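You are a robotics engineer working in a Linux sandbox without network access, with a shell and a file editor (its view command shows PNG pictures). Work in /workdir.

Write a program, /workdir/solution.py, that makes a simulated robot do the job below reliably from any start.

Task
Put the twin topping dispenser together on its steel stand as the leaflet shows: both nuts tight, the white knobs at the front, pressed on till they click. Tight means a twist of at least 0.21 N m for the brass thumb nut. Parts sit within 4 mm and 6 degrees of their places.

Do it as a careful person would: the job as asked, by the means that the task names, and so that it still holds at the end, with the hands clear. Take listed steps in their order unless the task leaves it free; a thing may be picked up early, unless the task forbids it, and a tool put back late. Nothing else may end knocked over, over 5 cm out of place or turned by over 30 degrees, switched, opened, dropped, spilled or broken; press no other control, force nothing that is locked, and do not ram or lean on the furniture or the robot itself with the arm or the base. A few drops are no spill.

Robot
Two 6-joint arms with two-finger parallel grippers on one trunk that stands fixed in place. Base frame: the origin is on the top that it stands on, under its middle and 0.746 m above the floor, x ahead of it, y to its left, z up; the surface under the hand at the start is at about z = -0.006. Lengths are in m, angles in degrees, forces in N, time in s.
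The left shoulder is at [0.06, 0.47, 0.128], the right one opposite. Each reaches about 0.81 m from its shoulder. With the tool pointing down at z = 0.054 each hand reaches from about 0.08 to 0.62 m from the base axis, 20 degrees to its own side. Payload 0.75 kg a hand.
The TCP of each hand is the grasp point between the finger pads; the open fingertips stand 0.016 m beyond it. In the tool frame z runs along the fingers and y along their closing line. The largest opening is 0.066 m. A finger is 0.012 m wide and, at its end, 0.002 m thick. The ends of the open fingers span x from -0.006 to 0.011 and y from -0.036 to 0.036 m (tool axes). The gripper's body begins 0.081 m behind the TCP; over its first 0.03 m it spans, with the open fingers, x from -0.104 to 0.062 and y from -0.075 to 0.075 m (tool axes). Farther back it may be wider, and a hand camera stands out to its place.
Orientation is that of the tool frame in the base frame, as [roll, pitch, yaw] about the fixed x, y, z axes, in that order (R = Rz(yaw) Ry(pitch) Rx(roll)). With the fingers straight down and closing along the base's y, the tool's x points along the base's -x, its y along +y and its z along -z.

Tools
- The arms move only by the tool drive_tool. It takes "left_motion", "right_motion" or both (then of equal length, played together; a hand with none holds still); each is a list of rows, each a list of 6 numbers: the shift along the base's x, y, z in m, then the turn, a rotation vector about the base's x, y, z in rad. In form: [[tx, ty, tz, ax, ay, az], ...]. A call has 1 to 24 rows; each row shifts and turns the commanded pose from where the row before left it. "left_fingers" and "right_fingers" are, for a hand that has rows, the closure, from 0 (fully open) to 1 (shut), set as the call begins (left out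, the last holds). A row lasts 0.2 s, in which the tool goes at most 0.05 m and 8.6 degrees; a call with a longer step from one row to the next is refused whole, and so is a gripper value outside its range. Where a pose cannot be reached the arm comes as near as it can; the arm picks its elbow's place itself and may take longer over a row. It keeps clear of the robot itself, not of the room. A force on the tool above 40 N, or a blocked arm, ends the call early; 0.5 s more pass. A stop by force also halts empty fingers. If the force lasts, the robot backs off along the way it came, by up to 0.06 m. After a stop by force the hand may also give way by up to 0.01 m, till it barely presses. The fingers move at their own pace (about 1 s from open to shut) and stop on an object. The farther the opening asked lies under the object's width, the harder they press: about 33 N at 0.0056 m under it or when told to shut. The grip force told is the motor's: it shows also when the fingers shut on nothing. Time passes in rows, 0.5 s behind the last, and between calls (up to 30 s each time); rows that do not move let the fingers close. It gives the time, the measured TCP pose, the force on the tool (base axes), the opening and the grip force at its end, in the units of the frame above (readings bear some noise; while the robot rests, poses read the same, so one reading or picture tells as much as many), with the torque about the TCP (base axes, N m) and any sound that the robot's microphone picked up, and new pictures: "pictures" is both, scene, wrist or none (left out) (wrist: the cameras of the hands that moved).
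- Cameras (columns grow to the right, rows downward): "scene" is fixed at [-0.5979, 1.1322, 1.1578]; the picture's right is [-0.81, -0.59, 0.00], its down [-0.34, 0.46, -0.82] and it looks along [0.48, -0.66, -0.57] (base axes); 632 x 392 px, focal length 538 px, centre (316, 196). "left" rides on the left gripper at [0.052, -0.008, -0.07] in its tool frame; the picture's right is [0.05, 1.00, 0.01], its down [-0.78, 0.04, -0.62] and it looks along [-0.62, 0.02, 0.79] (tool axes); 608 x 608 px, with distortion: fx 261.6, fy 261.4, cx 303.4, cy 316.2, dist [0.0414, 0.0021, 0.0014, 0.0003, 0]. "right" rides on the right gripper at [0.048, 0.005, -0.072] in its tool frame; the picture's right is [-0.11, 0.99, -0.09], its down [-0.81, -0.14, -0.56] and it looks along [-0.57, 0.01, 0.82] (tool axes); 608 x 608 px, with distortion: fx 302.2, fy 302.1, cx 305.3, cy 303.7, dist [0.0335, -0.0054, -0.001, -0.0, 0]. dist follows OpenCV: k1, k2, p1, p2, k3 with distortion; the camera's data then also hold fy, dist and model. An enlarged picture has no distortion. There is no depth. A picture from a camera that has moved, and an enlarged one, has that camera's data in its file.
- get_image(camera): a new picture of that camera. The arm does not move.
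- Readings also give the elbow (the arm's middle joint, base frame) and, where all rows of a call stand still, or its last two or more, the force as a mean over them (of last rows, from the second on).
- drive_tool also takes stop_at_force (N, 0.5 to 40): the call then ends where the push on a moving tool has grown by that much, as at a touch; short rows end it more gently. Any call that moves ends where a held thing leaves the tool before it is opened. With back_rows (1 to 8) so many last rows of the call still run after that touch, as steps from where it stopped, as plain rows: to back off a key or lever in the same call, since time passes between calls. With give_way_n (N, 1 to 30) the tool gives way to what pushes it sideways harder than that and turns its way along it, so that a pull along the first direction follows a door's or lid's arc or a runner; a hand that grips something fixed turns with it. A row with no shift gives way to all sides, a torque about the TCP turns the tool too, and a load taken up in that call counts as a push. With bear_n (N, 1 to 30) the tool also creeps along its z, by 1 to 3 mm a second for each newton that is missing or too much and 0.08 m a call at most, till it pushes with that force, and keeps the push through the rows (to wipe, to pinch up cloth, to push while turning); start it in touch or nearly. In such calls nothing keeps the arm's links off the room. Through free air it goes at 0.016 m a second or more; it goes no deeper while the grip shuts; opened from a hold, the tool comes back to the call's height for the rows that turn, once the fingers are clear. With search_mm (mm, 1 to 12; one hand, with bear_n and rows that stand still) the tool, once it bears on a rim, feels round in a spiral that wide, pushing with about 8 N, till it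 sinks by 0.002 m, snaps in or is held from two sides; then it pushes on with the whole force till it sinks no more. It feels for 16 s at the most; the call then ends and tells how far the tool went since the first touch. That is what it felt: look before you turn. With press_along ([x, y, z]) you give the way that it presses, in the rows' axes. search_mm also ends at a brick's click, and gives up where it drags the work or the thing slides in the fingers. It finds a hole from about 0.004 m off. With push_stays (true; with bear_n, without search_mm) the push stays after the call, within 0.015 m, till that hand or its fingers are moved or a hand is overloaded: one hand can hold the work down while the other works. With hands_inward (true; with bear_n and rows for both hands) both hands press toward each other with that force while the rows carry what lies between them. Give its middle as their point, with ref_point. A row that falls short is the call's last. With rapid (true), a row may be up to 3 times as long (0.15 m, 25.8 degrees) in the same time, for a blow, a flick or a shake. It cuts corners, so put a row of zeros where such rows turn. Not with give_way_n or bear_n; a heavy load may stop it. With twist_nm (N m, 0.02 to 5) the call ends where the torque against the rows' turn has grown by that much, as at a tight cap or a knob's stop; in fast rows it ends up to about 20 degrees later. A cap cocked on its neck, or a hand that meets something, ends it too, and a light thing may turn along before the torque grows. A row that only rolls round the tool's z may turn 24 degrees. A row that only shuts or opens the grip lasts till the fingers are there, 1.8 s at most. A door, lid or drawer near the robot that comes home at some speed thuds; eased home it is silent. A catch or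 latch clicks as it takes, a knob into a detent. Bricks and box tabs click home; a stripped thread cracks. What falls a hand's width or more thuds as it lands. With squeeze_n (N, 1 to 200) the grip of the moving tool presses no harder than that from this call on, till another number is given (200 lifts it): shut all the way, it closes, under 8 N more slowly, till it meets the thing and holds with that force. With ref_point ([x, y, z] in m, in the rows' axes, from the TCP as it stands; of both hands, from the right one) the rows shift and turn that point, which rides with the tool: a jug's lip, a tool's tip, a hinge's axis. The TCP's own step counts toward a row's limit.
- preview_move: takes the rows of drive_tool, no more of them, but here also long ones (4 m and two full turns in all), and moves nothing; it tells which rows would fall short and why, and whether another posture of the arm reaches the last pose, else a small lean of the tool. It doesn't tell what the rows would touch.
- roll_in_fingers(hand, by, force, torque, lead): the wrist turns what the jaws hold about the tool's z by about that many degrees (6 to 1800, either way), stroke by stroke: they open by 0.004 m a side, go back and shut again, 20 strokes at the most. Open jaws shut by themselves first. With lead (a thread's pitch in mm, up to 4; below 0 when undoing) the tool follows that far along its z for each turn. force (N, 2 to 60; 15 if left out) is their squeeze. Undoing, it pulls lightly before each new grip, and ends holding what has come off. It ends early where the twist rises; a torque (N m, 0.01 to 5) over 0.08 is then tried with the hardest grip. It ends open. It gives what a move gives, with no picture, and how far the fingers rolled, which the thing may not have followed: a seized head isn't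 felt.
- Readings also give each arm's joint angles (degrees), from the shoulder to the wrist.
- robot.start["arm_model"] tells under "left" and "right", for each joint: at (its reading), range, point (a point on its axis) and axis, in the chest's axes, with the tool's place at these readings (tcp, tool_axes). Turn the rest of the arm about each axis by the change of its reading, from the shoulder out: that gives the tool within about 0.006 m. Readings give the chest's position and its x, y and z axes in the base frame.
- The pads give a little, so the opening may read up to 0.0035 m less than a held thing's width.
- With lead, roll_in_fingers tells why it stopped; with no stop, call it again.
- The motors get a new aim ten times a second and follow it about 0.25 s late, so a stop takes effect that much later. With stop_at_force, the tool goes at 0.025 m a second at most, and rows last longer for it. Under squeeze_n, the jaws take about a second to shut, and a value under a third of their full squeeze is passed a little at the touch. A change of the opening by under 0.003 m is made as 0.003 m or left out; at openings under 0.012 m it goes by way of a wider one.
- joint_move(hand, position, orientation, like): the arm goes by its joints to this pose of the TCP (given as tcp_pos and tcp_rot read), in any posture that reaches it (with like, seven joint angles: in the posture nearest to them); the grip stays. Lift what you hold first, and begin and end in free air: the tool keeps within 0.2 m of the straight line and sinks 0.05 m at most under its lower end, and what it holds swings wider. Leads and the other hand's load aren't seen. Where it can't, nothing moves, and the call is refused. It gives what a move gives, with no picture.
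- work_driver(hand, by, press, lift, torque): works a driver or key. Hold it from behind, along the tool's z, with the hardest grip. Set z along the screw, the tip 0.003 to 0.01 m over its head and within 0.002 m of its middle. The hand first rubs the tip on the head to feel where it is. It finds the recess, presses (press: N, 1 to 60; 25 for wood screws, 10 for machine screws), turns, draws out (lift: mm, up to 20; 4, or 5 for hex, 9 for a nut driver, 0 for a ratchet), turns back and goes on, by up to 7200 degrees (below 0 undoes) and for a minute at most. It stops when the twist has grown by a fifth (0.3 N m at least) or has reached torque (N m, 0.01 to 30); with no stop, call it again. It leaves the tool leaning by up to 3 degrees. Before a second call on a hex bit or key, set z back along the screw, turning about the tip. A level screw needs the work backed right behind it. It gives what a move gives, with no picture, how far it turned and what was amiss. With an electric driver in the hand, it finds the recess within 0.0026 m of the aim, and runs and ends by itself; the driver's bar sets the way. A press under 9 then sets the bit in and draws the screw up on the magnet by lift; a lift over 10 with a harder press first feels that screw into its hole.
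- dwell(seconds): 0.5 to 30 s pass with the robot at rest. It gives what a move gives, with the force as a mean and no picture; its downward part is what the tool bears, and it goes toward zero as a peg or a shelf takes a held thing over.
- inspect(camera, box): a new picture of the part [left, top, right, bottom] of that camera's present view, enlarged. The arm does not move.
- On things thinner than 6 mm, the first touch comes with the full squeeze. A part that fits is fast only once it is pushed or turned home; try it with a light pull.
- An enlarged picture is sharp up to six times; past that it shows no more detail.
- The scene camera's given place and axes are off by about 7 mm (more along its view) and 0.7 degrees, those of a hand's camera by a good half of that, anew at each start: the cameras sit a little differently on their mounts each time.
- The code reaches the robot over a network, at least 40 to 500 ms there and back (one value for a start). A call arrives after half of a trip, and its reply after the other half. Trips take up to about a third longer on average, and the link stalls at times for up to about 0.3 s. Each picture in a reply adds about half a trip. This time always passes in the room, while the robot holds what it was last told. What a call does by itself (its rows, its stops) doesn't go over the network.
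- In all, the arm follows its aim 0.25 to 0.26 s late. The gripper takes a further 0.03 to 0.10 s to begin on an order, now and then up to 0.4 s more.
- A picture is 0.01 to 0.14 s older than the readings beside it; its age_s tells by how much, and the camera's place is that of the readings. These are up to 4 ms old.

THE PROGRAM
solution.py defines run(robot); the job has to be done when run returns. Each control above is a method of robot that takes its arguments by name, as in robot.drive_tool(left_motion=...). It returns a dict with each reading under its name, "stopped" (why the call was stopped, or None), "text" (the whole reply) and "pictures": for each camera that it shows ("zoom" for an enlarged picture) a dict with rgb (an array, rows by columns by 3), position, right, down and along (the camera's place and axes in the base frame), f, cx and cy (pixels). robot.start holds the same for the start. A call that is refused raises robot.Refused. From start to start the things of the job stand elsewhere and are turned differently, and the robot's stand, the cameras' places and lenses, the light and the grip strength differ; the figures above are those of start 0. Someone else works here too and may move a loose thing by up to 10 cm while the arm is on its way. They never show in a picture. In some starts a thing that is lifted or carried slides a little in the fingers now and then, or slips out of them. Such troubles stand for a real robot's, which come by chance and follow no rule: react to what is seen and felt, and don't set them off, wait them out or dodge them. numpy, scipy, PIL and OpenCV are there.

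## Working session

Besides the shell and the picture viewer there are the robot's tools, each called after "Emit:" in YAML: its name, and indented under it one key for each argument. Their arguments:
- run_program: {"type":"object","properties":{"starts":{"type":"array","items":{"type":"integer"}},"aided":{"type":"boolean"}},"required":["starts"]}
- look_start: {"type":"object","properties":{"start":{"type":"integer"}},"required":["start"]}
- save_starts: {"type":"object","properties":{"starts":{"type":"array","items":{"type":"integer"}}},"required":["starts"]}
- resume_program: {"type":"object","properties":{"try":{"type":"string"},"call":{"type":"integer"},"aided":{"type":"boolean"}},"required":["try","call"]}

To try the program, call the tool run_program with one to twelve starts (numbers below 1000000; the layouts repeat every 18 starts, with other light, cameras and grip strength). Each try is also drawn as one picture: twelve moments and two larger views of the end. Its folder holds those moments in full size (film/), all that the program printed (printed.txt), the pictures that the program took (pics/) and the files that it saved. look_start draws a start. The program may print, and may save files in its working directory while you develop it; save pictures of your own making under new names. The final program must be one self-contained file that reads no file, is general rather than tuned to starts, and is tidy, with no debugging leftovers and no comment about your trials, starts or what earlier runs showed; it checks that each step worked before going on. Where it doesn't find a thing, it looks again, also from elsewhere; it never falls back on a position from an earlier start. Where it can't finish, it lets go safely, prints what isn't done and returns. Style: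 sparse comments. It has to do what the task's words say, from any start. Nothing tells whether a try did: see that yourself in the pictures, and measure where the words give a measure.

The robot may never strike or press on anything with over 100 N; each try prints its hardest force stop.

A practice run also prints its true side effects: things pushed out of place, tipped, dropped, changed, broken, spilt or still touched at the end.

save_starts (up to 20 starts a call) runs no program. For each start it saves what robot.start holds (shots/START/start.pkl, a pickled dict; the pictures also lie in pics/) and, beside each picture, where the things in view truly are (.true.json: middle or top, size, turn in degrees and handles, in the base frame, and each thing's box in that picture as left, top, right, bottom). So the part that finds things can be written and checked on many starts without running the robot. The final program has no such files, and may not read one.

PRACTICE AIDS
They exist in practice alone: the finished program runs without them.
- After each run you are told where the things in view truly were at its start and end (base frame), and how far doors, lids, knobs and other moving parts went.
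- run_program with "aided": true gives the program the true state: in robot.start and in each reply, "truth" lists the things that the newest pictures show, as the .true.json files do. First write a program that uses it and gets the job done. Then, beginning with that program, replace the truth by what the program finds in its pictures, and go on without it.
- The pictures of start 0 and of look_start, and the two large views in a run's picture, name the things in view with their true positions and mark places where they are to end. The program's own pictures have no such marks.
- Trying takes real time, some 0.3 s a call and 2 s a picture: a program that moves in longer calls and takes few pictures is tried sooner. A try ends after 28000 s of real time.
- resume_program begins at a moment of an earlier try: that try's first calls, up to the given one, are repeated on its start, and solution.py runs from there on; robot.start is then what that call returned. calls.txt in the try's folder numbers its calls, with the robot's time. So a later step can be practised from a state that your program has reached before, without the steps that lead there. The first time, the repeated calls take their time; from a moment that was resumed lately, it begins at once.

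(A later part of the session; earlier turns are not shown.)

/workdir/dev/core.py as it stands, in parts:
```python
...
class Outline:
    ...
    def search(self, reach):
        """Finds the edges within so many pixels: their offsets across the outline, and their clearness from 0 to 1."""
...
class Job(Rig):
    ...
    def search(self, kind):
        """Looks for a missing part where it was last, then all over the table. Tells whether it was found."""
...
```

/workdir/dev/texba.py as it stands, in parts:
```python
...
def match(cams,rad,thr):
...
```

```bash
cd /workdir; cat > dev/ends2.py <<'E'
import sys,glob,cv2,re,numpy as np
rows=[]
for d in sorted(glob.glob(f'/workdir/runs/{sys.argv[1]}_*')):
    im=cv2.imread(sorted(glob.glob(d+'/film/*.png'))[-1]); f=cv2.imread(d+'/film.png')
    Z=sorted(glob.glob(d+'/pics/*zoom.png'),key=lambda f:int(re.search(r'(\d+)_',f.split('/')[-1])[1]))
    z=cv2.resize(cv2.imread(Z[-1])[::-1,::-1],(300,300)); im=cv2.resize(im,(480,300),interpolation=cv2.INTER_AREA)
    cv2.putText(im,d.split('_')[-1],(8,292),0,.7,(255,255,255),2); rows.append(np.hstack([im,z]))
rows+=[0*rows[0]]*(len(rows)%2)
cv2.imwrite(f'/workdir/pics/ends2_{sys.argv[1]}.png',np.vstack([np.hstack(rows[i:i+2]) for i in range(0,len(rows),2)]))
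E
python3 dev/ends2.py 082
```

```text
(no output)
```

View /workdir/pics/ends2_082.png

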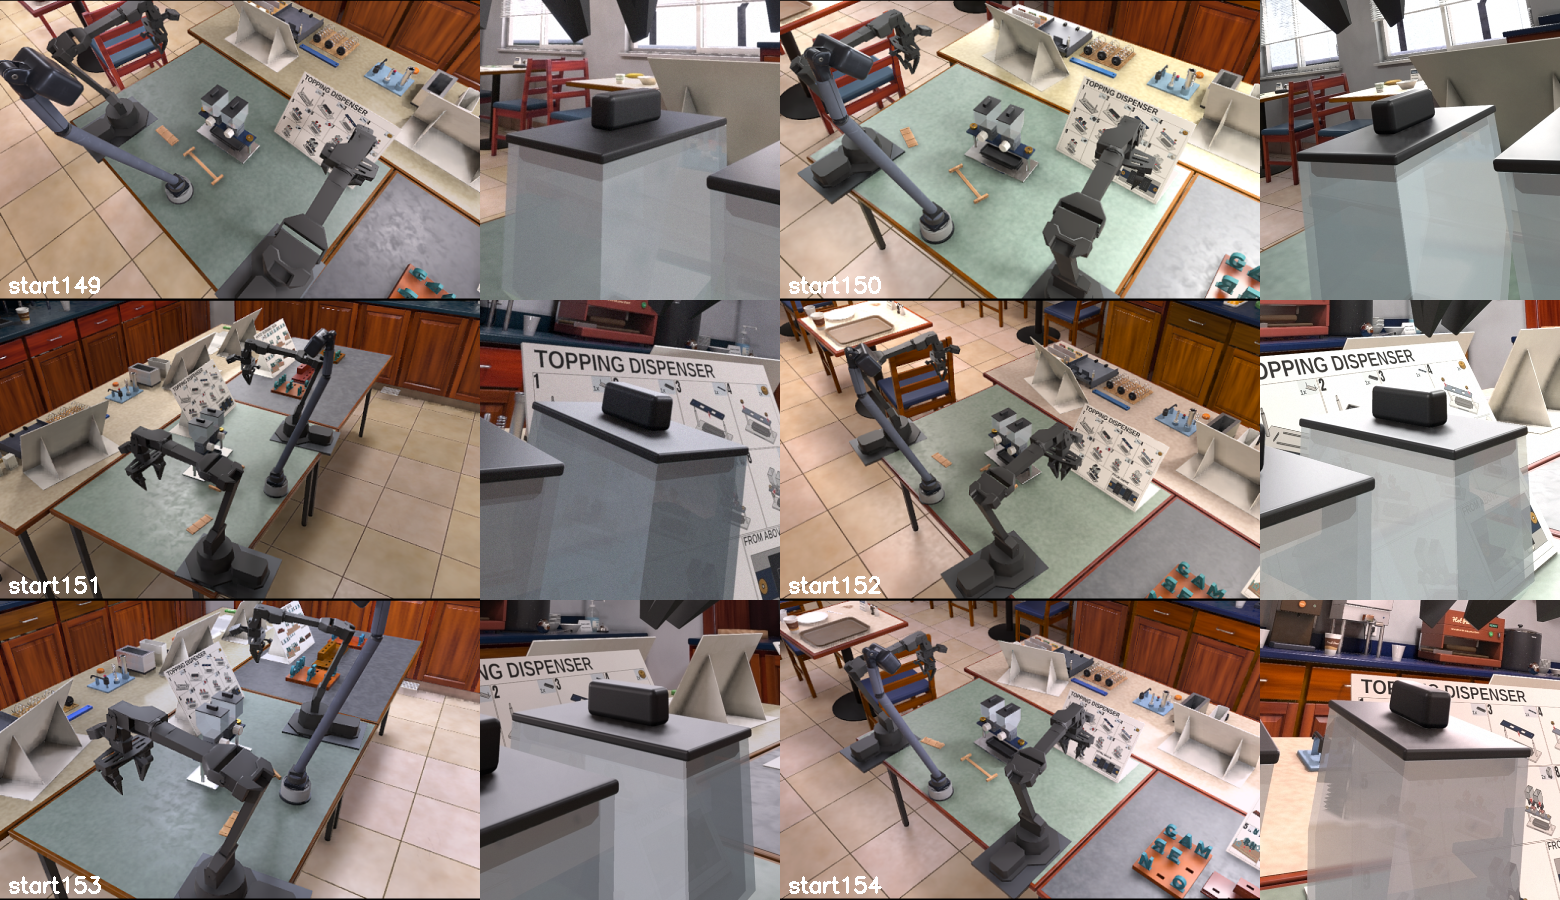

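Emit:
run_program:
  starts: [155,156,157,158,159,165]

```text
start 155: the program ran to its end; ended at 1957 s after 944 calls; force stops 0; side effects: none; picture: runs/083_start155/film.png
truly, at the start (base frame, m): spill dish middle [0.274, -0.265, 0.008], turned -94.0 degrees; dispenser bridge middle [0.219, 0.097, 0.013], turned 90.0 degrees; topping chute middle [0.137, 0.32, 0.026], turned 34.0 degrees; paddle wheel middle [0.333, 0.459, 0.019], turned -110.0 degrees; topping hopper middle [0.546, 0.266, 0.064], turned 64.0 degrees; hopper lid middle [0.493, 0.434, 0.012], turned 33.0 degrees; topping chute middle [0.161, -0.307, 0.026], turned 2.0 degrees; paddle wheel middle [0.366, -0.268, 0.019], turned -84.0 degrees; topping hopper middle [0.566, 0.104, 0.064], turned -31.0 degrees; hopper lid middle [0.476, -0.165, 0.012], turned -142.0 degrees; brass thumb nut middle [0.35, 0.307, 0.006], turned 178.0 degrees; paddle knob middle [0.23, 0.403, 0.02], turned 90.0 degrees; brass thumb nut middle [0.227, -0.143, 0.006], turned 138.0 degrees; paddle knob middle [0.23, 0.335, 0.02], turned 90.0 degrees; dispenser stand middle [0.365, 0.088, 0.064], turned -81.0 degrees; bridge rest middle [0.212, 0.097, 0.003], turned -88.0 degrees
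truly, at the end (base frame, m): spill dish middle [0.366, 0.089, 0.022], turned -82.0 degrees; dispenser bridge middle [0.366, 0.089, 0.113], turned 99.0 degrees; topping chute middle [0.358, 0.142, 0.121], turned 98.0 degrees; topping hopper middle [0.358, 0.142, 0.206], turned 98.0 degrees; hopper lid middle [0.358, 0.142, 0.279], turned -82.0 degrees; topping hopper middle [0.375, 0.036, 0.206], turned -81.0 degrees; hopper lid middle [0.376, 0.036, 0.279], turned -81.0 degrees; brass thumb nut middle [0.345, 0.219, 0.126], turned 80.0 degrees; paddle knob middle [0.312, 0.134, 0.148], turned -81.0 degrees; paddle knob middle [0.329, 0.028, 0.148], turned -80.0 degrees; knob rest middle [0.23, 0.369, 0.002], turned -90.0 degrees; wooden n letter middle [0.298, -0.77, 0.037], turned -87.0 degrees; wooden r letter middle [0.383, -0.766, 0.037], turned 93.0 degrees; wooden g letter middle [0.468, -0.762, 0.037], turned -87.0 degrees; dispenser stand middle [0.365, 0.088, 0.064], turned -81.0 degrees; leaflet middle [0.656, -0.209, 0.124], turned -91.0 degrees
The dispenser is put together.

start 156: the program ran to its end; ended at 2273 s after 1134 calls; force stops 0; side effects: none; picture: runs/083_start156/film.png
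truly, at the start (base frame, m): spill dish middle [0.254, -0.467, 0.008], turned -11.0 degrees; dispenser bridge middle [0.229, 0.038, 0.014], turned -91.0 degrees; topping chute middle [0.521, 0.173, 0.024], turned -36.0 degrees; paddle wheel middle [0.487, 0.305, 0.018], turned -65.0 degrees; topping hopper middle [0.409, 0.455, 0.058], turned 23.0 degrees; hopper lid middle [0.591, 0.297, 0.012], turned -19.0 degrees; topping chute middle [0.405, 0.172, 0.024], turned -87.0 degrees; paddle wheel middle [0.438, -0.388, 0.018], turned -97.0 degrees; topping hopper middle [0.408, -0.242, 0.058], turned -3.0 degrees; hopper lid middle [0.228, -0.279, 0.012], turned 128.0 degrees; brass thumb nut middle [0.336, 0.273, 0.006], turned 115.0 degrees; paddle knob middle [0.266, 0.394, 0.02], turned 60.0 degrees; brass thumb nut middle [0.334, -0.249, 0.006], turned -82.0 degrees; paddle knob middle [0.228, 0.327, 0.02], turned -32.0 degrees; dispenser stand middle [0.376, -0.027, 0.058], turned -96.0 degrees; bridge rest middle [0.239, 0.055, 0.005], turned -115.0 degrees
truly, at the end (base frame, m): spill dish middle [0.377, -0.026, 0.021], turned 85.0 degrees; dispenser bridge middle [0.376, -0.027, 0.101], turned -96.0 degrees; topping chute middle [0.381, 0.02, 0.108], turned -95.0 degrees; topping hopper middle [0.381, 0.02, 0.182], turned 85.0 degrees; hopper lid middle [0.381, 0.02, 0.247], turned -95.0 degrees; topping chute middle [0.372, -0.074, 0.108], turned -96.0 degrees; topping hopper middle [0.372, -0.074, 0.182], turned -96.0 degrees; hopper lid middle [0.372, -0.074, 0.247], turned 84.0 degrees; brass thumb nut middle [0.388, 0.09, 0.112], turned 178.0 degrees; paddle knob middle [0.338, 0.023, 0.131], turned -95.0 degrees; brass thumb nut middle [0.366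, -0.144, 0.112], turned -142.0 degrees; paddle knob middle [0.329, -0.07, 0.131], turned -96.0 degrees; knob rest middle [0.247, 0.36, 0.003], turned -120.0 degrees; leaflet middle [0.642, -0.242, 0.128], turned -96.0 degrees
The dispenser is put together.

start 157: the program ran to its end; ended at 2105 s after 1078 calls; force stops 0; side effects: none; picture: runs/083_start157/film.png
truly, at the start (base frame, m): spill dish middle [0.104, -0.139, 0.002], turned 76.0 degrees; dispenser bridge middle [0.238, -0.04, 0.009], turned 93.0 degrees; topping chute middle [0.446, 0.185, 0.019], turned -170.0 degrees; paddle wheel middle [0.396, 0.279, 0.012], turned -78.0 degrees; topping hopper middle [0.322, 0.47, 0.054], turned 2.0 degrees; hopper lid middle [0.593, 0.388, 0.006], turned 113.0 degrees; topping chute middle [0.236, -0.378, 0.019], turned -151.0 degrees; paddle wheel middle [0.403, -0.386, 0.012], turned -86.0 degrees; topping hopper middle [0.459, -0.277, 0.054], turned -167.0 degrees; hopper lid middle [0.505, -0.395, 0.006], turned -20.0 degrees; brass thumb nut middle [0.162, 0.074, 0.0], turned -54.0 degrees; paddle knob middle [0.166, 0.328, 0.014], turned 109.0 degrees; brass thumb nut middle [0.379, -0.232, 0.0], turned 140.0 degrees; paddle knob middle [0.191, 0.257, 0.014], turned 22.0 degrees; dispenser stand middle [0.367, -0.039, 0.054], turned -81.0 degrees; bridge rest middle [0.229, -0.05, -0.001], turned -88.0 degrees
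truly, at the end (base frame, m): spill dish middle [0.368, -0.037, 0.015], turned 98.0 degrees; dispenser bridge middle [0.367, -0.039, 0.099], turned 99.0 degrees; topping chute middle [0.36, 0.009, 0.106], turned 99.0 degrees; topping hopper middle [0.36, 0.01, 0.184], turned 99.0 degrees; hopper lid middle [0.36, 0.01, 0.251], turned 99.0 degrees; topping chute middle [0.374, -0.088, 0.106], turned -82.0 degrees; topping hopper middle [0.374, -0.088, 0.184], turned 98.0 degrees; hopper lid middle [0.373, -0.089, 0.251], turned -82.0 degrees; brass thumb nut middle [0.349, 0.083, 0.111], turned 171.0 degrees; paddle knob middle [0.33, -0.095, 0.131], turned -82.0 degrees; brass thumb nut middle [0.385, -0.16, 0.111], turned 122.0 degrees; paddle knob middle [0.317, 0.003, 0.131], turned -80.0 degrees; knob rest middle [0.179, 0.292, -0.003], turned -70.0 degrees; leaflet middle [0.68, -0.347, 0.119], turned -86.0 degrees
Setback: a dish has been moved.
The dispenser is put together.

start 158: the program ran to its end; ended at 2058 s after 1017 calls; force stops 0; side effects: none; picture: runs/083_start158/film.png
truly, at the start (base frame, m): spill dish middle [0.188, -0.342, 0.006], turned 119.0 degrees; dispenser bridge middle [0.203, 0.034, 0.013], turned -112.0 degrees; topping chute middle [0.519, 0.196, 0.023], turned -60.0 degrees; paddle wheel middle [0.501, 0.369, 0.016], turned -95.0 degrees; topping hopper middle [0.559, 0.025, 0.057], turned 14.0 degrees; hopper lid middle [0.38, 0.262, 0.01], turned 63.0 degrees; topping chute middle [0.341, -0.239, 0.023], turned 59.0 degrees; paddle wheel middle [0.32, -0.31, 0.016], turned -108.0 degrees; topping hopper middle [0.47, -0.247, 0.057], turned 19.0 degrees; hopper lid middle [0.332, -0.428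, 0.01], turned -5.0 degrees; brass thumb nut middle [0.27, 0.25, 0.004], turned -97.0 degrees; paddle knob middle [0.196, 0.292, 0.018], turned 77.0 degrees; brass thumb nut middle [0.216, -0.146, 0.004], turned -85.0 degrees; paddle knob middle [0.197, 0.217, 0.018], turned -86.0 degrees; knob rest middle [0.196, 0.255, 0.001], turned -90.0 degrees; leaflet middle [0.635, -0.329, 0.128], turned -94.0 degrees
truly, at the end (base frame, m): spill dish middle [0.367, 0.012, 0.019], turned -93.0 degrees; dispenser bridge middle [0.365, 0.012, 0.101], turned -93.0 degrees; topping chute middle [0.368, 0.059, 0.108], turned -94.0 degrees; topping hopper middle [0.368, 0.059, 0.184], turned 86.0 degrees; hopper lid middle [0.369, 0.059, 0.249], turned 86.0 degrees; topping chute middle [0.362, -0.036, 0.108], turned 88.0 degrees; topping hopper middle [0.362, -0.036, 0.184], turned -91.0 degrees; hopper lid middle [0.363, -0.035, 0.249], turned 88.0 degrees; brass thumb nut middle [0.373, 0.132, 0.113], turned -157.0 degrees; paddle knob middle [0.318, -0.033, 0.132], turned -93.0 degrees; brass thumb nut middle [0.359, -0.107, 0.113], turned -148.0 degrees; paddle knob middle [0.325, 0.061, 0.132], turned -93.0 degrees; knob rest middle [0.196, 0.255, 0.001], turned -90.0 degrees; leaflet middle [0.635, -0.329, 0.128], turned -94.0 degrees
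The dispenser is put together.

start 159: the program ran to its end; ended at 2507 s after 1163 calls; force stops 0; side effects: none; picture: runs/083_start159/film.png
truly, at the start (base frame, m): spill dish middle [0.298, -0.441, 0.004], turned 153.0 degrees; dispenser bridge middle [0.226, 0.028, 0.01], turned 86.0 degrees; topping chute middle [0.259, 0.425, 0.022], turned 26.0 degrees; paddle wheel middle [0.341, 0.364, 0.015], turned -55.0 degrees; topping hopper middle [0.482, 0.464, 0.06], turned -121.0 degrees; hopper lid middle [0.526, 0.27, 0.008], turned -40.0 degrees; topping chute middle [0.475, -0.459, 0.022], turned 166.0 degrees; paddle wheel middle [0.342, -0.291, 0.015], turned -125.0 degrees; topping hopper middle [0.525, 0.107, 0.06], turned -162.0 degrees; hopper lid middle [0.475, -0.258, 0.008], turned -77.0 degrees; brass thumb nut middle [0.269, 0.209, 0.001], turned 67.0 degrees; paddle knob middle [0.144, 0.331, 0.016], turned 143.0 degrees; brass thumb nut middle [0.27, -0.183, 0.001], turned 43.0 degrees; paddle knob middle [0.198, 0.288, 0.016], turned 141.0 degrees; leaflet middle [0.666, -0.342, 0.119], turned -91.0 degrees; knob rest middle [0.171, 0.309, -0.003], turned -39.0 degrees
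truly, at the end (base frame, m): spill dish middle [0.373, 0.003, 0.018], turned -86.0 degrees; dispenser bridge middle [0.371, 0.005, 0.11], turned 94.0 degrees; topping chute middle [0.367, 0.059, 0.118], turned -87.0 degrees; topping hopper middle [0.375, -0.05, 0.203], turned 94.0 degrees; hopper lid middle [0.367, 0.06, 0.277], turned -87.0 degrees; topping chute middle [0.375, -0.049, 0.118], turned -86.0 degrees; topping hopper middle [0.367, 0.059, 0.203], turned -87.0 degrees; hopper lid middle [0.375, -0.049, 0.277], turned -86.0 degrees; paddle knob middle [0.32, 0.057, 0.145], turned -87.0 degrees; brass thumb nut middle [0.38, -0.13, 0.123], turned -119.0 degrees; paddle knob middle [0.328, -0.053, 0.145], turned -86.0 degrees; knob rest middle [0.171, 0.31, -0.003], turned -39.0 degrees; leaflet middle [0.666, -0.342, 0.119], turned -91.0 degrees
Setback: a lid slipped out of the fingers.
The dispenser is put together.

start 165: the program ran to its end; ended at 2076 s after 1052 calls; force stops 0; side effects: none; picture: runs/083_start165/film.png
truly, at the start (base frame, m): spill dish middle [0.157, -0.207, 0.009], turned -178.0 degrees; dispenser bridge middle [0.268, 0.043, 0.015], turned 88.0 degrees; topping chute middle [0.516, 0.027, 0.028], turned 52.0 degrees; paddle wheel middle [0.519, 0.368, 0.02], turned -125.0 degrees; topping hopper middle [0.558, 0.206, 0.066], turned 25.0 degrees; hopper lid middle [0.432, 0.256, 0.014], turned 144.0 degrees; topping chute middle [0.237, -0.32, 0.028], turned -113.0 degrees; paddle wheel middle [0.336, -0.342, 0.02], turned -112.0 degrees; topping hopper middle [0.421, -0.208, 0.066], turned 101.0 degrees; hopper lid middle [0.442, -0.37, 0.014], turned 173.0 degrees; brass thumb nut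 middle [0.177, 0.153, 0.007], turned 79.0 degrees; brass thumb nut middle [0.133, -0.003, 0.007], turned 32.0 degrees; paddle knob middle [0.183, 0.261, 0.021], turned 78.0 degrees; dispenser stand middle [0.39, 0.029, 0.066], turned -93.0 degrees; bridge rest middle [0.268, 0.043, 0.005], turned -92.0 degrees; knob rest middle [0.191, 0.296, 0.003], turned -102.0 degrees
truly, at the end (base frame, m): spill dish middle [0.389, 0.029, 0.023], turned -93.0 degrees; dispenser bridge middle [0.389, 0.028, 0.116], turned 87.0 degrees; topping chute middle [0.392, 0.082, 0.124], turned 87.0 degrees; topping hopper middle [0.391, 0.082, 0.209], turned 87.0 degrees; hopper lid middle [0.391, 0.081, 0.283], turned -93.0 degrees; topping chute middle [0.387, -0.026, 0.124], turned 87.0 degrees; topping hopper middle [0.387, -0.026, 0.209], turned 86.0 degrees; hopper lid middle [0.386, -0.025, 0.283], turned 86.0 degrees; brass thumb nut middle [0.397, 0.163, 0.129], turned 82.0 degrees; paddle knob middle [0.339, -0.022, 0.151], turned -94.0 degrees; brass thumb nut middle [0.382, -0.106, 0.129], turned 0.0 degrees; paddle knob middle [0.344, 0.085, 0.151], turned -93.0 degrees; knob rest middle [0.191, 0.296, 0.003], turned -102.0 degrees; leaflet middle [0.626, -0.346, 0.131], turned -96.0 degrees; wooden r letter middle [0.294, -0.812, 0.037], turned 85.0 degrees; wooden n letter middle [0.213, -0.805, 0.037], turned -95.0 degrees
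Setback: a hopper slipped out of the fingers.
Setback: a hopper does not sit right.
Not done: a knob is fast, but not seen in its place
```

```bash
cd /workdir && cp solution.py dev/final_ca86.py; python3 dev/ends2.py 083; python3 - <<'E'
import cv2,glob,numpy as np,json,re
d='runs/083_start165'
P=sorted((int(re.search(r'(\d+)_',f.split('/')[-1])[1]),f) for f in glob.glob(d+'/pics/*.png'))[-70:-16]
ims=[]
for n,f in P:
    im=cv2.resize(cv2.imread(f)[::-1,::-1],(176,176),interpolation=cv2.INTER_AREA); cv2.putText(im,f.split('/')[-1][:-4],(3,14),0,.45,(0,255,255),1); ims.append(im)
cv2.imwrite('pics/t165.png',np.vstack([np.hstack(ims[i:i+9]) for i in range(0,54,9)]))
E
```

```text
(no output)
```

View /workdir/pics/t165.png

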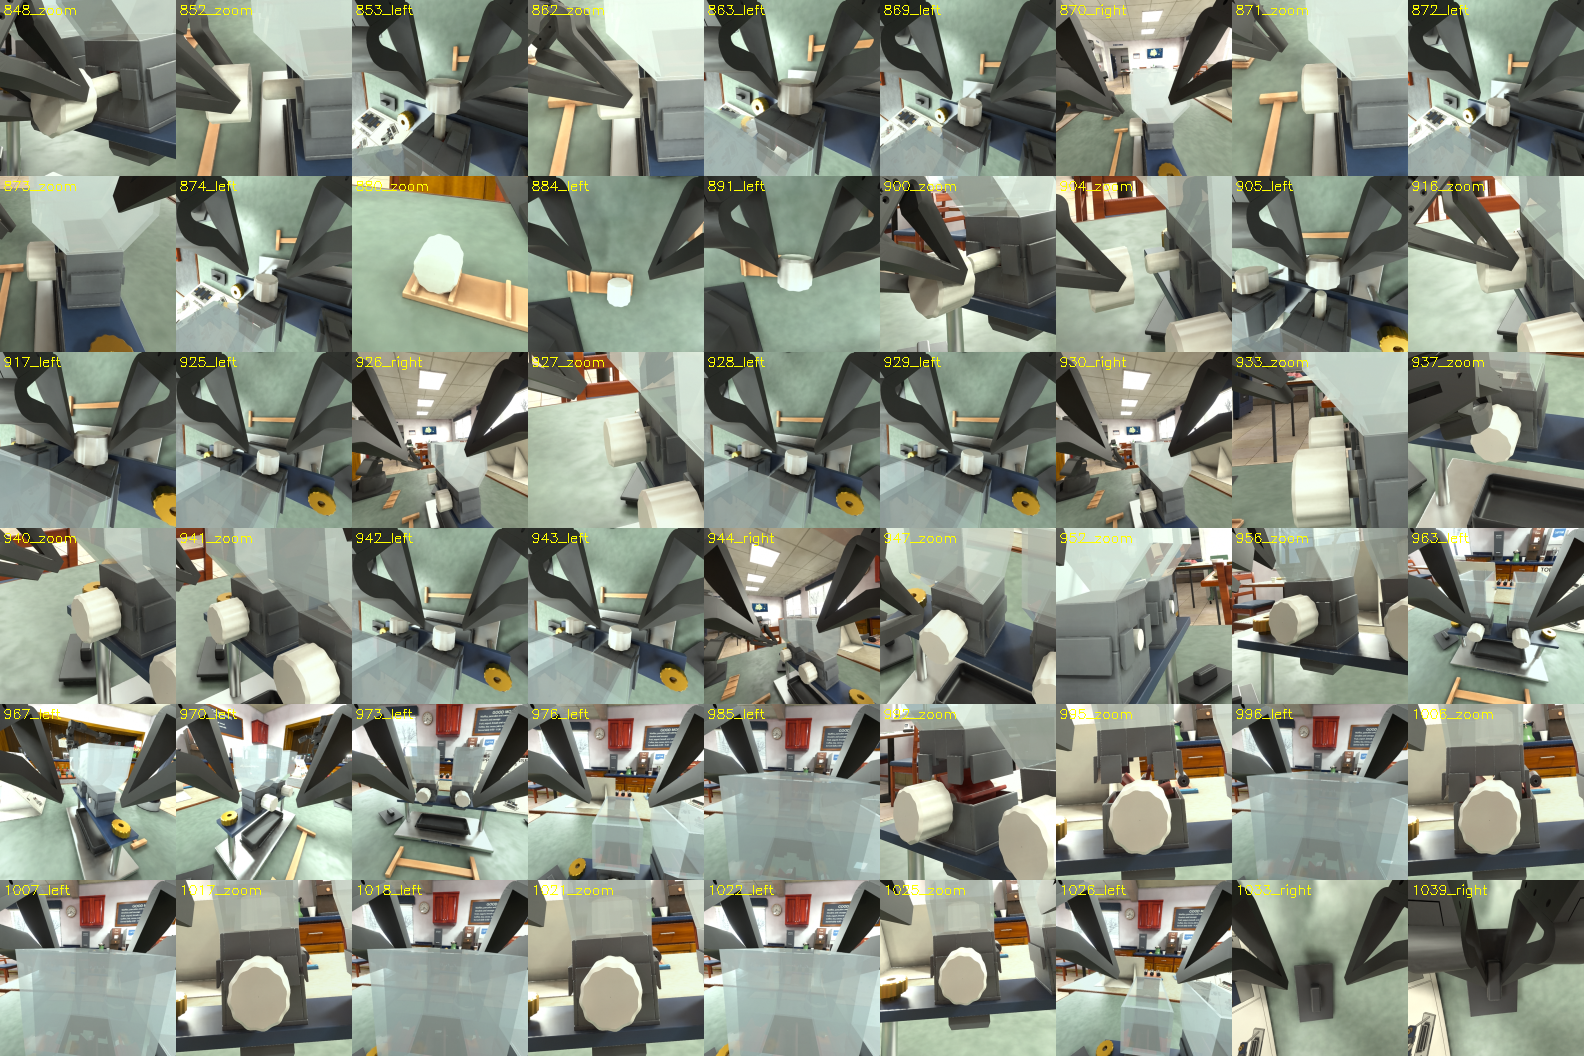

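View /workdir/pics/ends2_083.png

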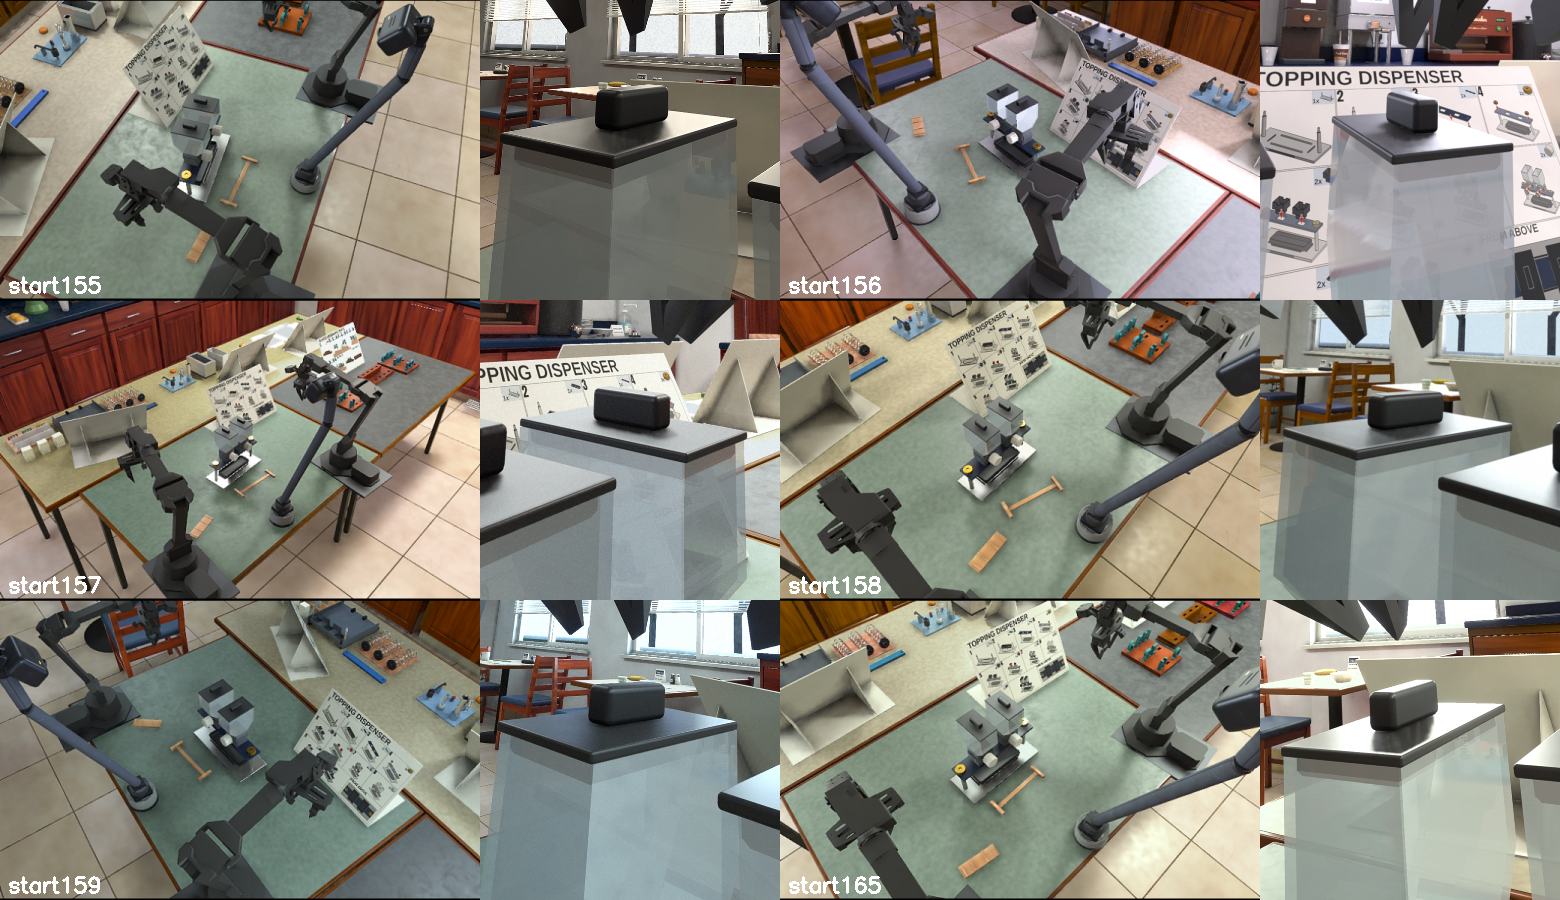

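```bash
cd /workdir && python3 - <<'E'
import cv2,numpy as np,glob,re
d='runs/083_start165/pics/'
cv2.imwrite('pics/t165b.png',np.hstack([cv2.resize(cv2.imread(d+f'{n}_zoom.png')[::-1,::-1],(500,500),interpolation=cv2.INTER_AREA) for n in (933,956,1025)]))
K=[];H=[]
for f in sorted(glob.glob('runs/0[67]*/log.txt')):
    kind=None
    for l in open(f):
        m=re.match(r'\d+ == (\w+)',l)
        if m: kind=m[1]; i=0
        m=re.match(r'\d+ seated \[([^\]]*)\]',l)
        if m and kind=='knob':
            (H if i else K).append([float(x) for x in m[1].replace('|','').split()]); i+=1
K,H=np.array(K),np.array(H); print(len(K),np.sort(K[:,2])[-12:],np.sort(H[:,2])[-12:],np.sort(H[:,4])[-8:])
E
grep -n "" runs/083_start165/calls.txt | sed -n '1,3p;915,945p' | cut -d: -f2- | tr '\n' ';'; sed -n 62,150p src/60_motion.py; sed -n 310,376p src/60_motion.py
```

```text
80 [0.2 0.2 0.4 0.4 0.5 0.5 0.5 0.6 0.6 0.8 1.1 1.8] [-0.1 -0.1 -0.1 -0.1 -0.1 -0.1 -0.1 -0.1 -0.1  0.  -0.   0.3] [0.1 0.1 0.1 0.2 0.2 0.2 0.3 0.3]
1 0.8 s joint_move;2 3.2 s drive_tool;3 4.0 s joint_move;915 1818.4 s get_image;916 1819.6 s drive_tool;917 1820.6 s drive_tool;918 1821.6 s drive_tool;919 1824.6 s drive_tool;920 1825.8 s drive_tool;921 1826.8 s drive_tool;922 1829.6 s drive_tool;923 1831.6 s drive_tool;924 1831.7 s get_image;925 1832.6 s joint_move;926 1833.7 s drive_tool;927 1834.7 s drive_tool;928 1835.7 s joint_move;929 1841.2 s drive_tool;930 1842.1 s drive_tool;931 1842.2 s inspect;932 1843.1 s joint_move;933 1846.7 s drive_tool;934 1846.8 s inspect;935 1847.0 s get_image;936 1849.3 s drive_tool;937 1850.6 s drive_tool;938 1851.8 s drive_tool;939 1853.0 s drive_tool;940 1854.0 s drive_tool;941 1855.0 s drive_tool;942 1857.4 s drive_tool;943 1862.3 s drive_tool;944 1862.4 s inspect;945 1862.5 s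 get_image;        """Joint angles along a straight way of the tool."""
        start = self.tool if start is None else start
        count = int(max(np.array(apart(start, goal)) / [0.025, 6 * DEG])) + 1
        return [self.readings(stepped(start, between(start, goal) * (k + 1) / count)) for k in range(count)]

    def paced(self, path, pace):
        """The path cut into steps of one row each, eased at both ends."""
        steps = []
        for a, b in zip([self.q] + list(path), path):
            speeds = [self.jacobian(q, self.forward(q)[:3, 3]) @ (b - a) for q in np.linspace(a, b, 5)]
            count = int((norm(np.reshape(speeds, (5, 2, 3))) / ROW_LIMIT).max() / pace) + 1
            steps += list(np.linspace(a, b, count + 1)[1:])
        if len(steps) > 2:
            steps = [(self.q * 2 + steps[0]) / 3] + steps[:-1] + [(steps[-2] + 3 * steps[-1]) / 4, steps[-1]]
        return steps + steps[-1:]

    def rows(self, steps):
        """Rows that take the joints through these readings, aiming past each by what the joint lags behind."""
        rows, q, aims = [], self.q, self.inverse(self.aim)
        for step in steps:
            moving = np.abs(step - q) > 1e-6
            self.rising = np.where(moving, step > q, self.rising)
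            aims = np.where(moving, step + self.lag, aims)
            row = between(self.aim, self.forward(aims))
            row /= max(1, (norm(row.reshape(2, 3)) / ROW_LIMIT).max() / 1.1)
            rows.append(row.round(7).tolist())
            q, self.aim = step, stepped(self.aim, row)
        return rows

    def rows_to(self, aims, count):
        whole, self.aim = between(self.aim, self.forward(aims)), self.forward(aims)
        count = max(count, int((norm(whole.reshape(2, 3)) / ROW_LIMIT).max() / 1.1) + 1)
        return [(whole / count).tolist()] * count

    def rows_through(self, path):
        return [row for aims in path for row in self.rows_to(aims, 1)]

    def give(self, point):
        """How far the joints must be aimed ahead for each newton with which a point is to push."""
        return (self.jacobian(self.q + self.offsets, point)[:3] / STIFFNESS).T

    def steering(self, point):
        """How the joints that run freely, the waist and the wrist, must turn to shift a point."""
        effect = self.jacobian(self.q + self.offsets, point)[:3] * [1, 0, 0, 1, 1, 0]
        return effect.T @ np.linalg.inv(effect @ effect.T + 0.02 ** 2 * np.eye(3))

    def correction(self, goal, point, radius):
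        """Turns of the shoulder and the wrist that bring a point of the tool frame, and the heading, to the goal's.

        Also tells how far each of them shifts that point, or one at this radius from it.
        """
        here = apply(self.tool, point)
        effect = self.jacobian(self.q + self.offsets, here)[[0, 1, 2, 5]] * np.outer([1, 1, 1, radius], [0, 1, 0, 1, 1, 1])
        miss = np.r_[apply(goal, point) - here, between(self.tool, goal)[5] * radius]
        change = np.linalg.solve(effect.T @ effect + 2e-5 * np.eye(6), effect.T @ miss)
        return change, change * norm(effect.T)

    @property
    def lag(self):
        return np.where(self.rising, self.lags[1], self.lags[0])

    @property
    def at_ease(self):
        """The aims with which the arm stays where it is and presses on nothing."""
        return self.q + self.lags.mean(0)

    def bearing_down(self, push):
        """The aims with which the arm presses down, past the friction in its joints."""
        load = self.give(self.tool[:3, 3]) @ -UP * push
        return self.at_ease + load + FRICTION_LAG * np.sign(load) * STICKY

    def learn(self, start, goal):
        """Corrects the lags by how far a move through free air fell short."""
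        short = (goal - self.q) * (np.abs(goal - start) > 1e-6)
        if np.abs(short).max() > 0.7 * DEG:
            self.lags += self.inverse(self.aim) - self.q - self.lag
        else:
            self.lags += short * np.where([~self.rising, self.rising], 0.7, [0.4, 0.3, 0.4, 0.6, 0.6, 0.6])

    def reset_aim(self):
        self.lags = GRAVITY_LAG + np.outer([-1, 1], FRICTION_LAG)
        self.aim = self.forward(self.q + self.lag)


def spiral(radius, turns):
    """Points in a plane, as complex numbers, that wind out to a radius and back."""
    share = np.linspace(0, 1, 6 * turns + 1)[1:]
    return radius * np.sin(np.pi * share) ** 0.7 * np.exp(2j * np.pi * turns * share)

    def park(self, arm):
        if np.abs(arm.q - arm.posture(*PARKED)).max() > 5 * DEG:
            self.travel(arm, arm.posture(*PARKED))

    def view(self, arm):
        return View(self.robot.get_image(camera=arm.side)["pictures"][arm.side], arm, self.arms, self.reply)

    def close_view(self, arm, lens, point, radius):
        """An enlarged picture of the space around a point. The lens is any full view of that arm's camera."""
        lens = lens.seen_from(arm.tool @ arm.mount)
        pixels = lens.project(point + radius * np.r_[lens.pose[:3, :2].T, -lens.pose[:3, :2].T])
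        half = np.clip(np.ptp(pixels, axis=0).max() / 2, 45, 300)
        middle = np.clip(pixels.mean(0), half, lens.size - half)
        box = [int(edge) for edge in np.r_[middle - half, middle + half]]
        return View(self.robot.inspect(camera=arm.side, box=box)["pictures"]["zoom"], arm, self.arms, self.reply)

    def move(self, arm, goal, pace=0.4, **options):
        return self.drive({arm: arm.line(goal)}, pace, **options)

    def settle(self, arm, goal, tolerance, tries=3):
        """Corrects the whole arm till the hand lies within the tolerance of the goal."""
        points = [(0, 0, FINGERTIP), (0, 0, -0.06)]
        for _ in range(tries):
            if norm(apply(goal, points) - apply(arm.tool, points)).max() > tolerance:
                self.move(arm, goal, 0.2)

    def trim(self, arm, goal, point, radius, across=0.45 * MM, upward=np.inf):
        """Brings a point of the tool frame to the goal's within these tolerances.

        The joints stick and slip, so each is left alone once it is right.
        """
        for left in range(4, -1, -1):
            change, shifts = arm.correction(goal, point, radius)
            off = np.abs(shifts) > np.where(np.arange(6) == 1, upward, across)
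            if not off.any() or not left:
                log("trim", 4 - left, shifts[3:], between(goal, arm.tool))
                return
            self.drive({arm: [arm.q + 0.85 * change * off]}, 0.1)

    def reach(self, arm, goal, upward=1.5 * MM):
        self.settle(arm, goal, 3.5 * MM, 2)
        self.trim(arm, goal, (0, 0, 0.01), 0.02, 0.8 * MM, upward)
        if apart(arm.tool, goal)[0] > 6 * MM:
            raise Failed(f"the {arm.side} hand does not get where it should")

    def dip(self, arm, goal, point, radius):
        """Lowers a point of the tool frame to the goal's, gently and without the elbow, which sticks."""
        self.drive({arm: [arm.q + arm.correction(goal, point, radius)[0]]}, 0.06, touching=True)

    def wiggle(self, arm, point, radius):
        """Leads a point round in a level spiral, out and back, by the wrist alone."""
        effect = arm.jacobian(arm.q + arm.offsets, point)[[0, 1, 5], 3:]
        shifts = np.outer(spiral(radius, 3), [1, 1j, 0]).real
        steps = shifts @ effect @ np.linalg.inv(effect.T @ effect + 1e-3 * np.eye(3))
        self.drive({arm: list(arm.q + np.c_[0 * steps, steps])}, touching=True)

    def work_along(self, arm, point, frame, push):
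        """Pushes a point lightly along the x axis of a frame while leading it round that axis."""
        steering, axes = arm.steering(point), frame[:3, :3]
        aims = np.where(steering.any(1), arm.at_ease, arm.inverse(arm.aim))
        aims += arm.give(point) @ axes[:, 0] * push
        shifts = np.outer(spiral(3 * MM, 2), [0, 1, 1j]).real - apply(inv(frame), point) * [0, 1, 1]
        self.play({arm: arm.rows_through(aims + shifts @ (steering @ axes).T)})

    def set_fingers(self, arm, opening, **options):
        rows = 2 + int(abs(opening - arm.width) / 0.012)
        self.drive({arm: [arm.q] * rows}, opening=opening, **options)
```

View /workdir/pics/t165b.png

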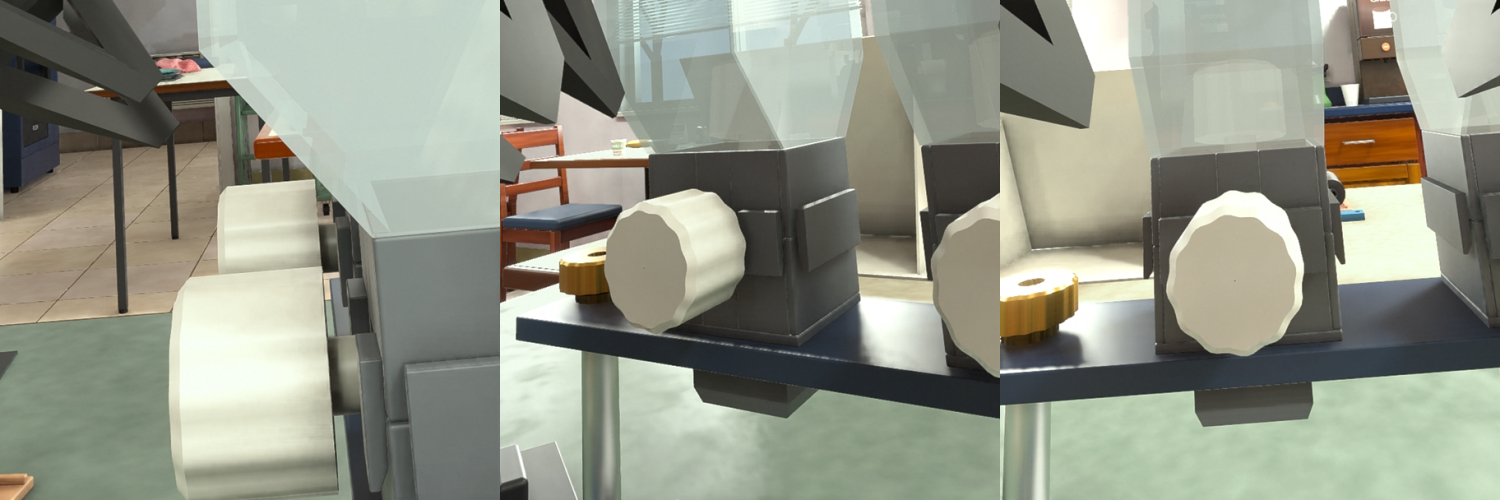

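Emit:
save_starts:
  starts: [165]

```text
shots/165: start.pkl, pics/000_scene.true.json, pics/000_right.true.json, pics/000_left.true.json
```

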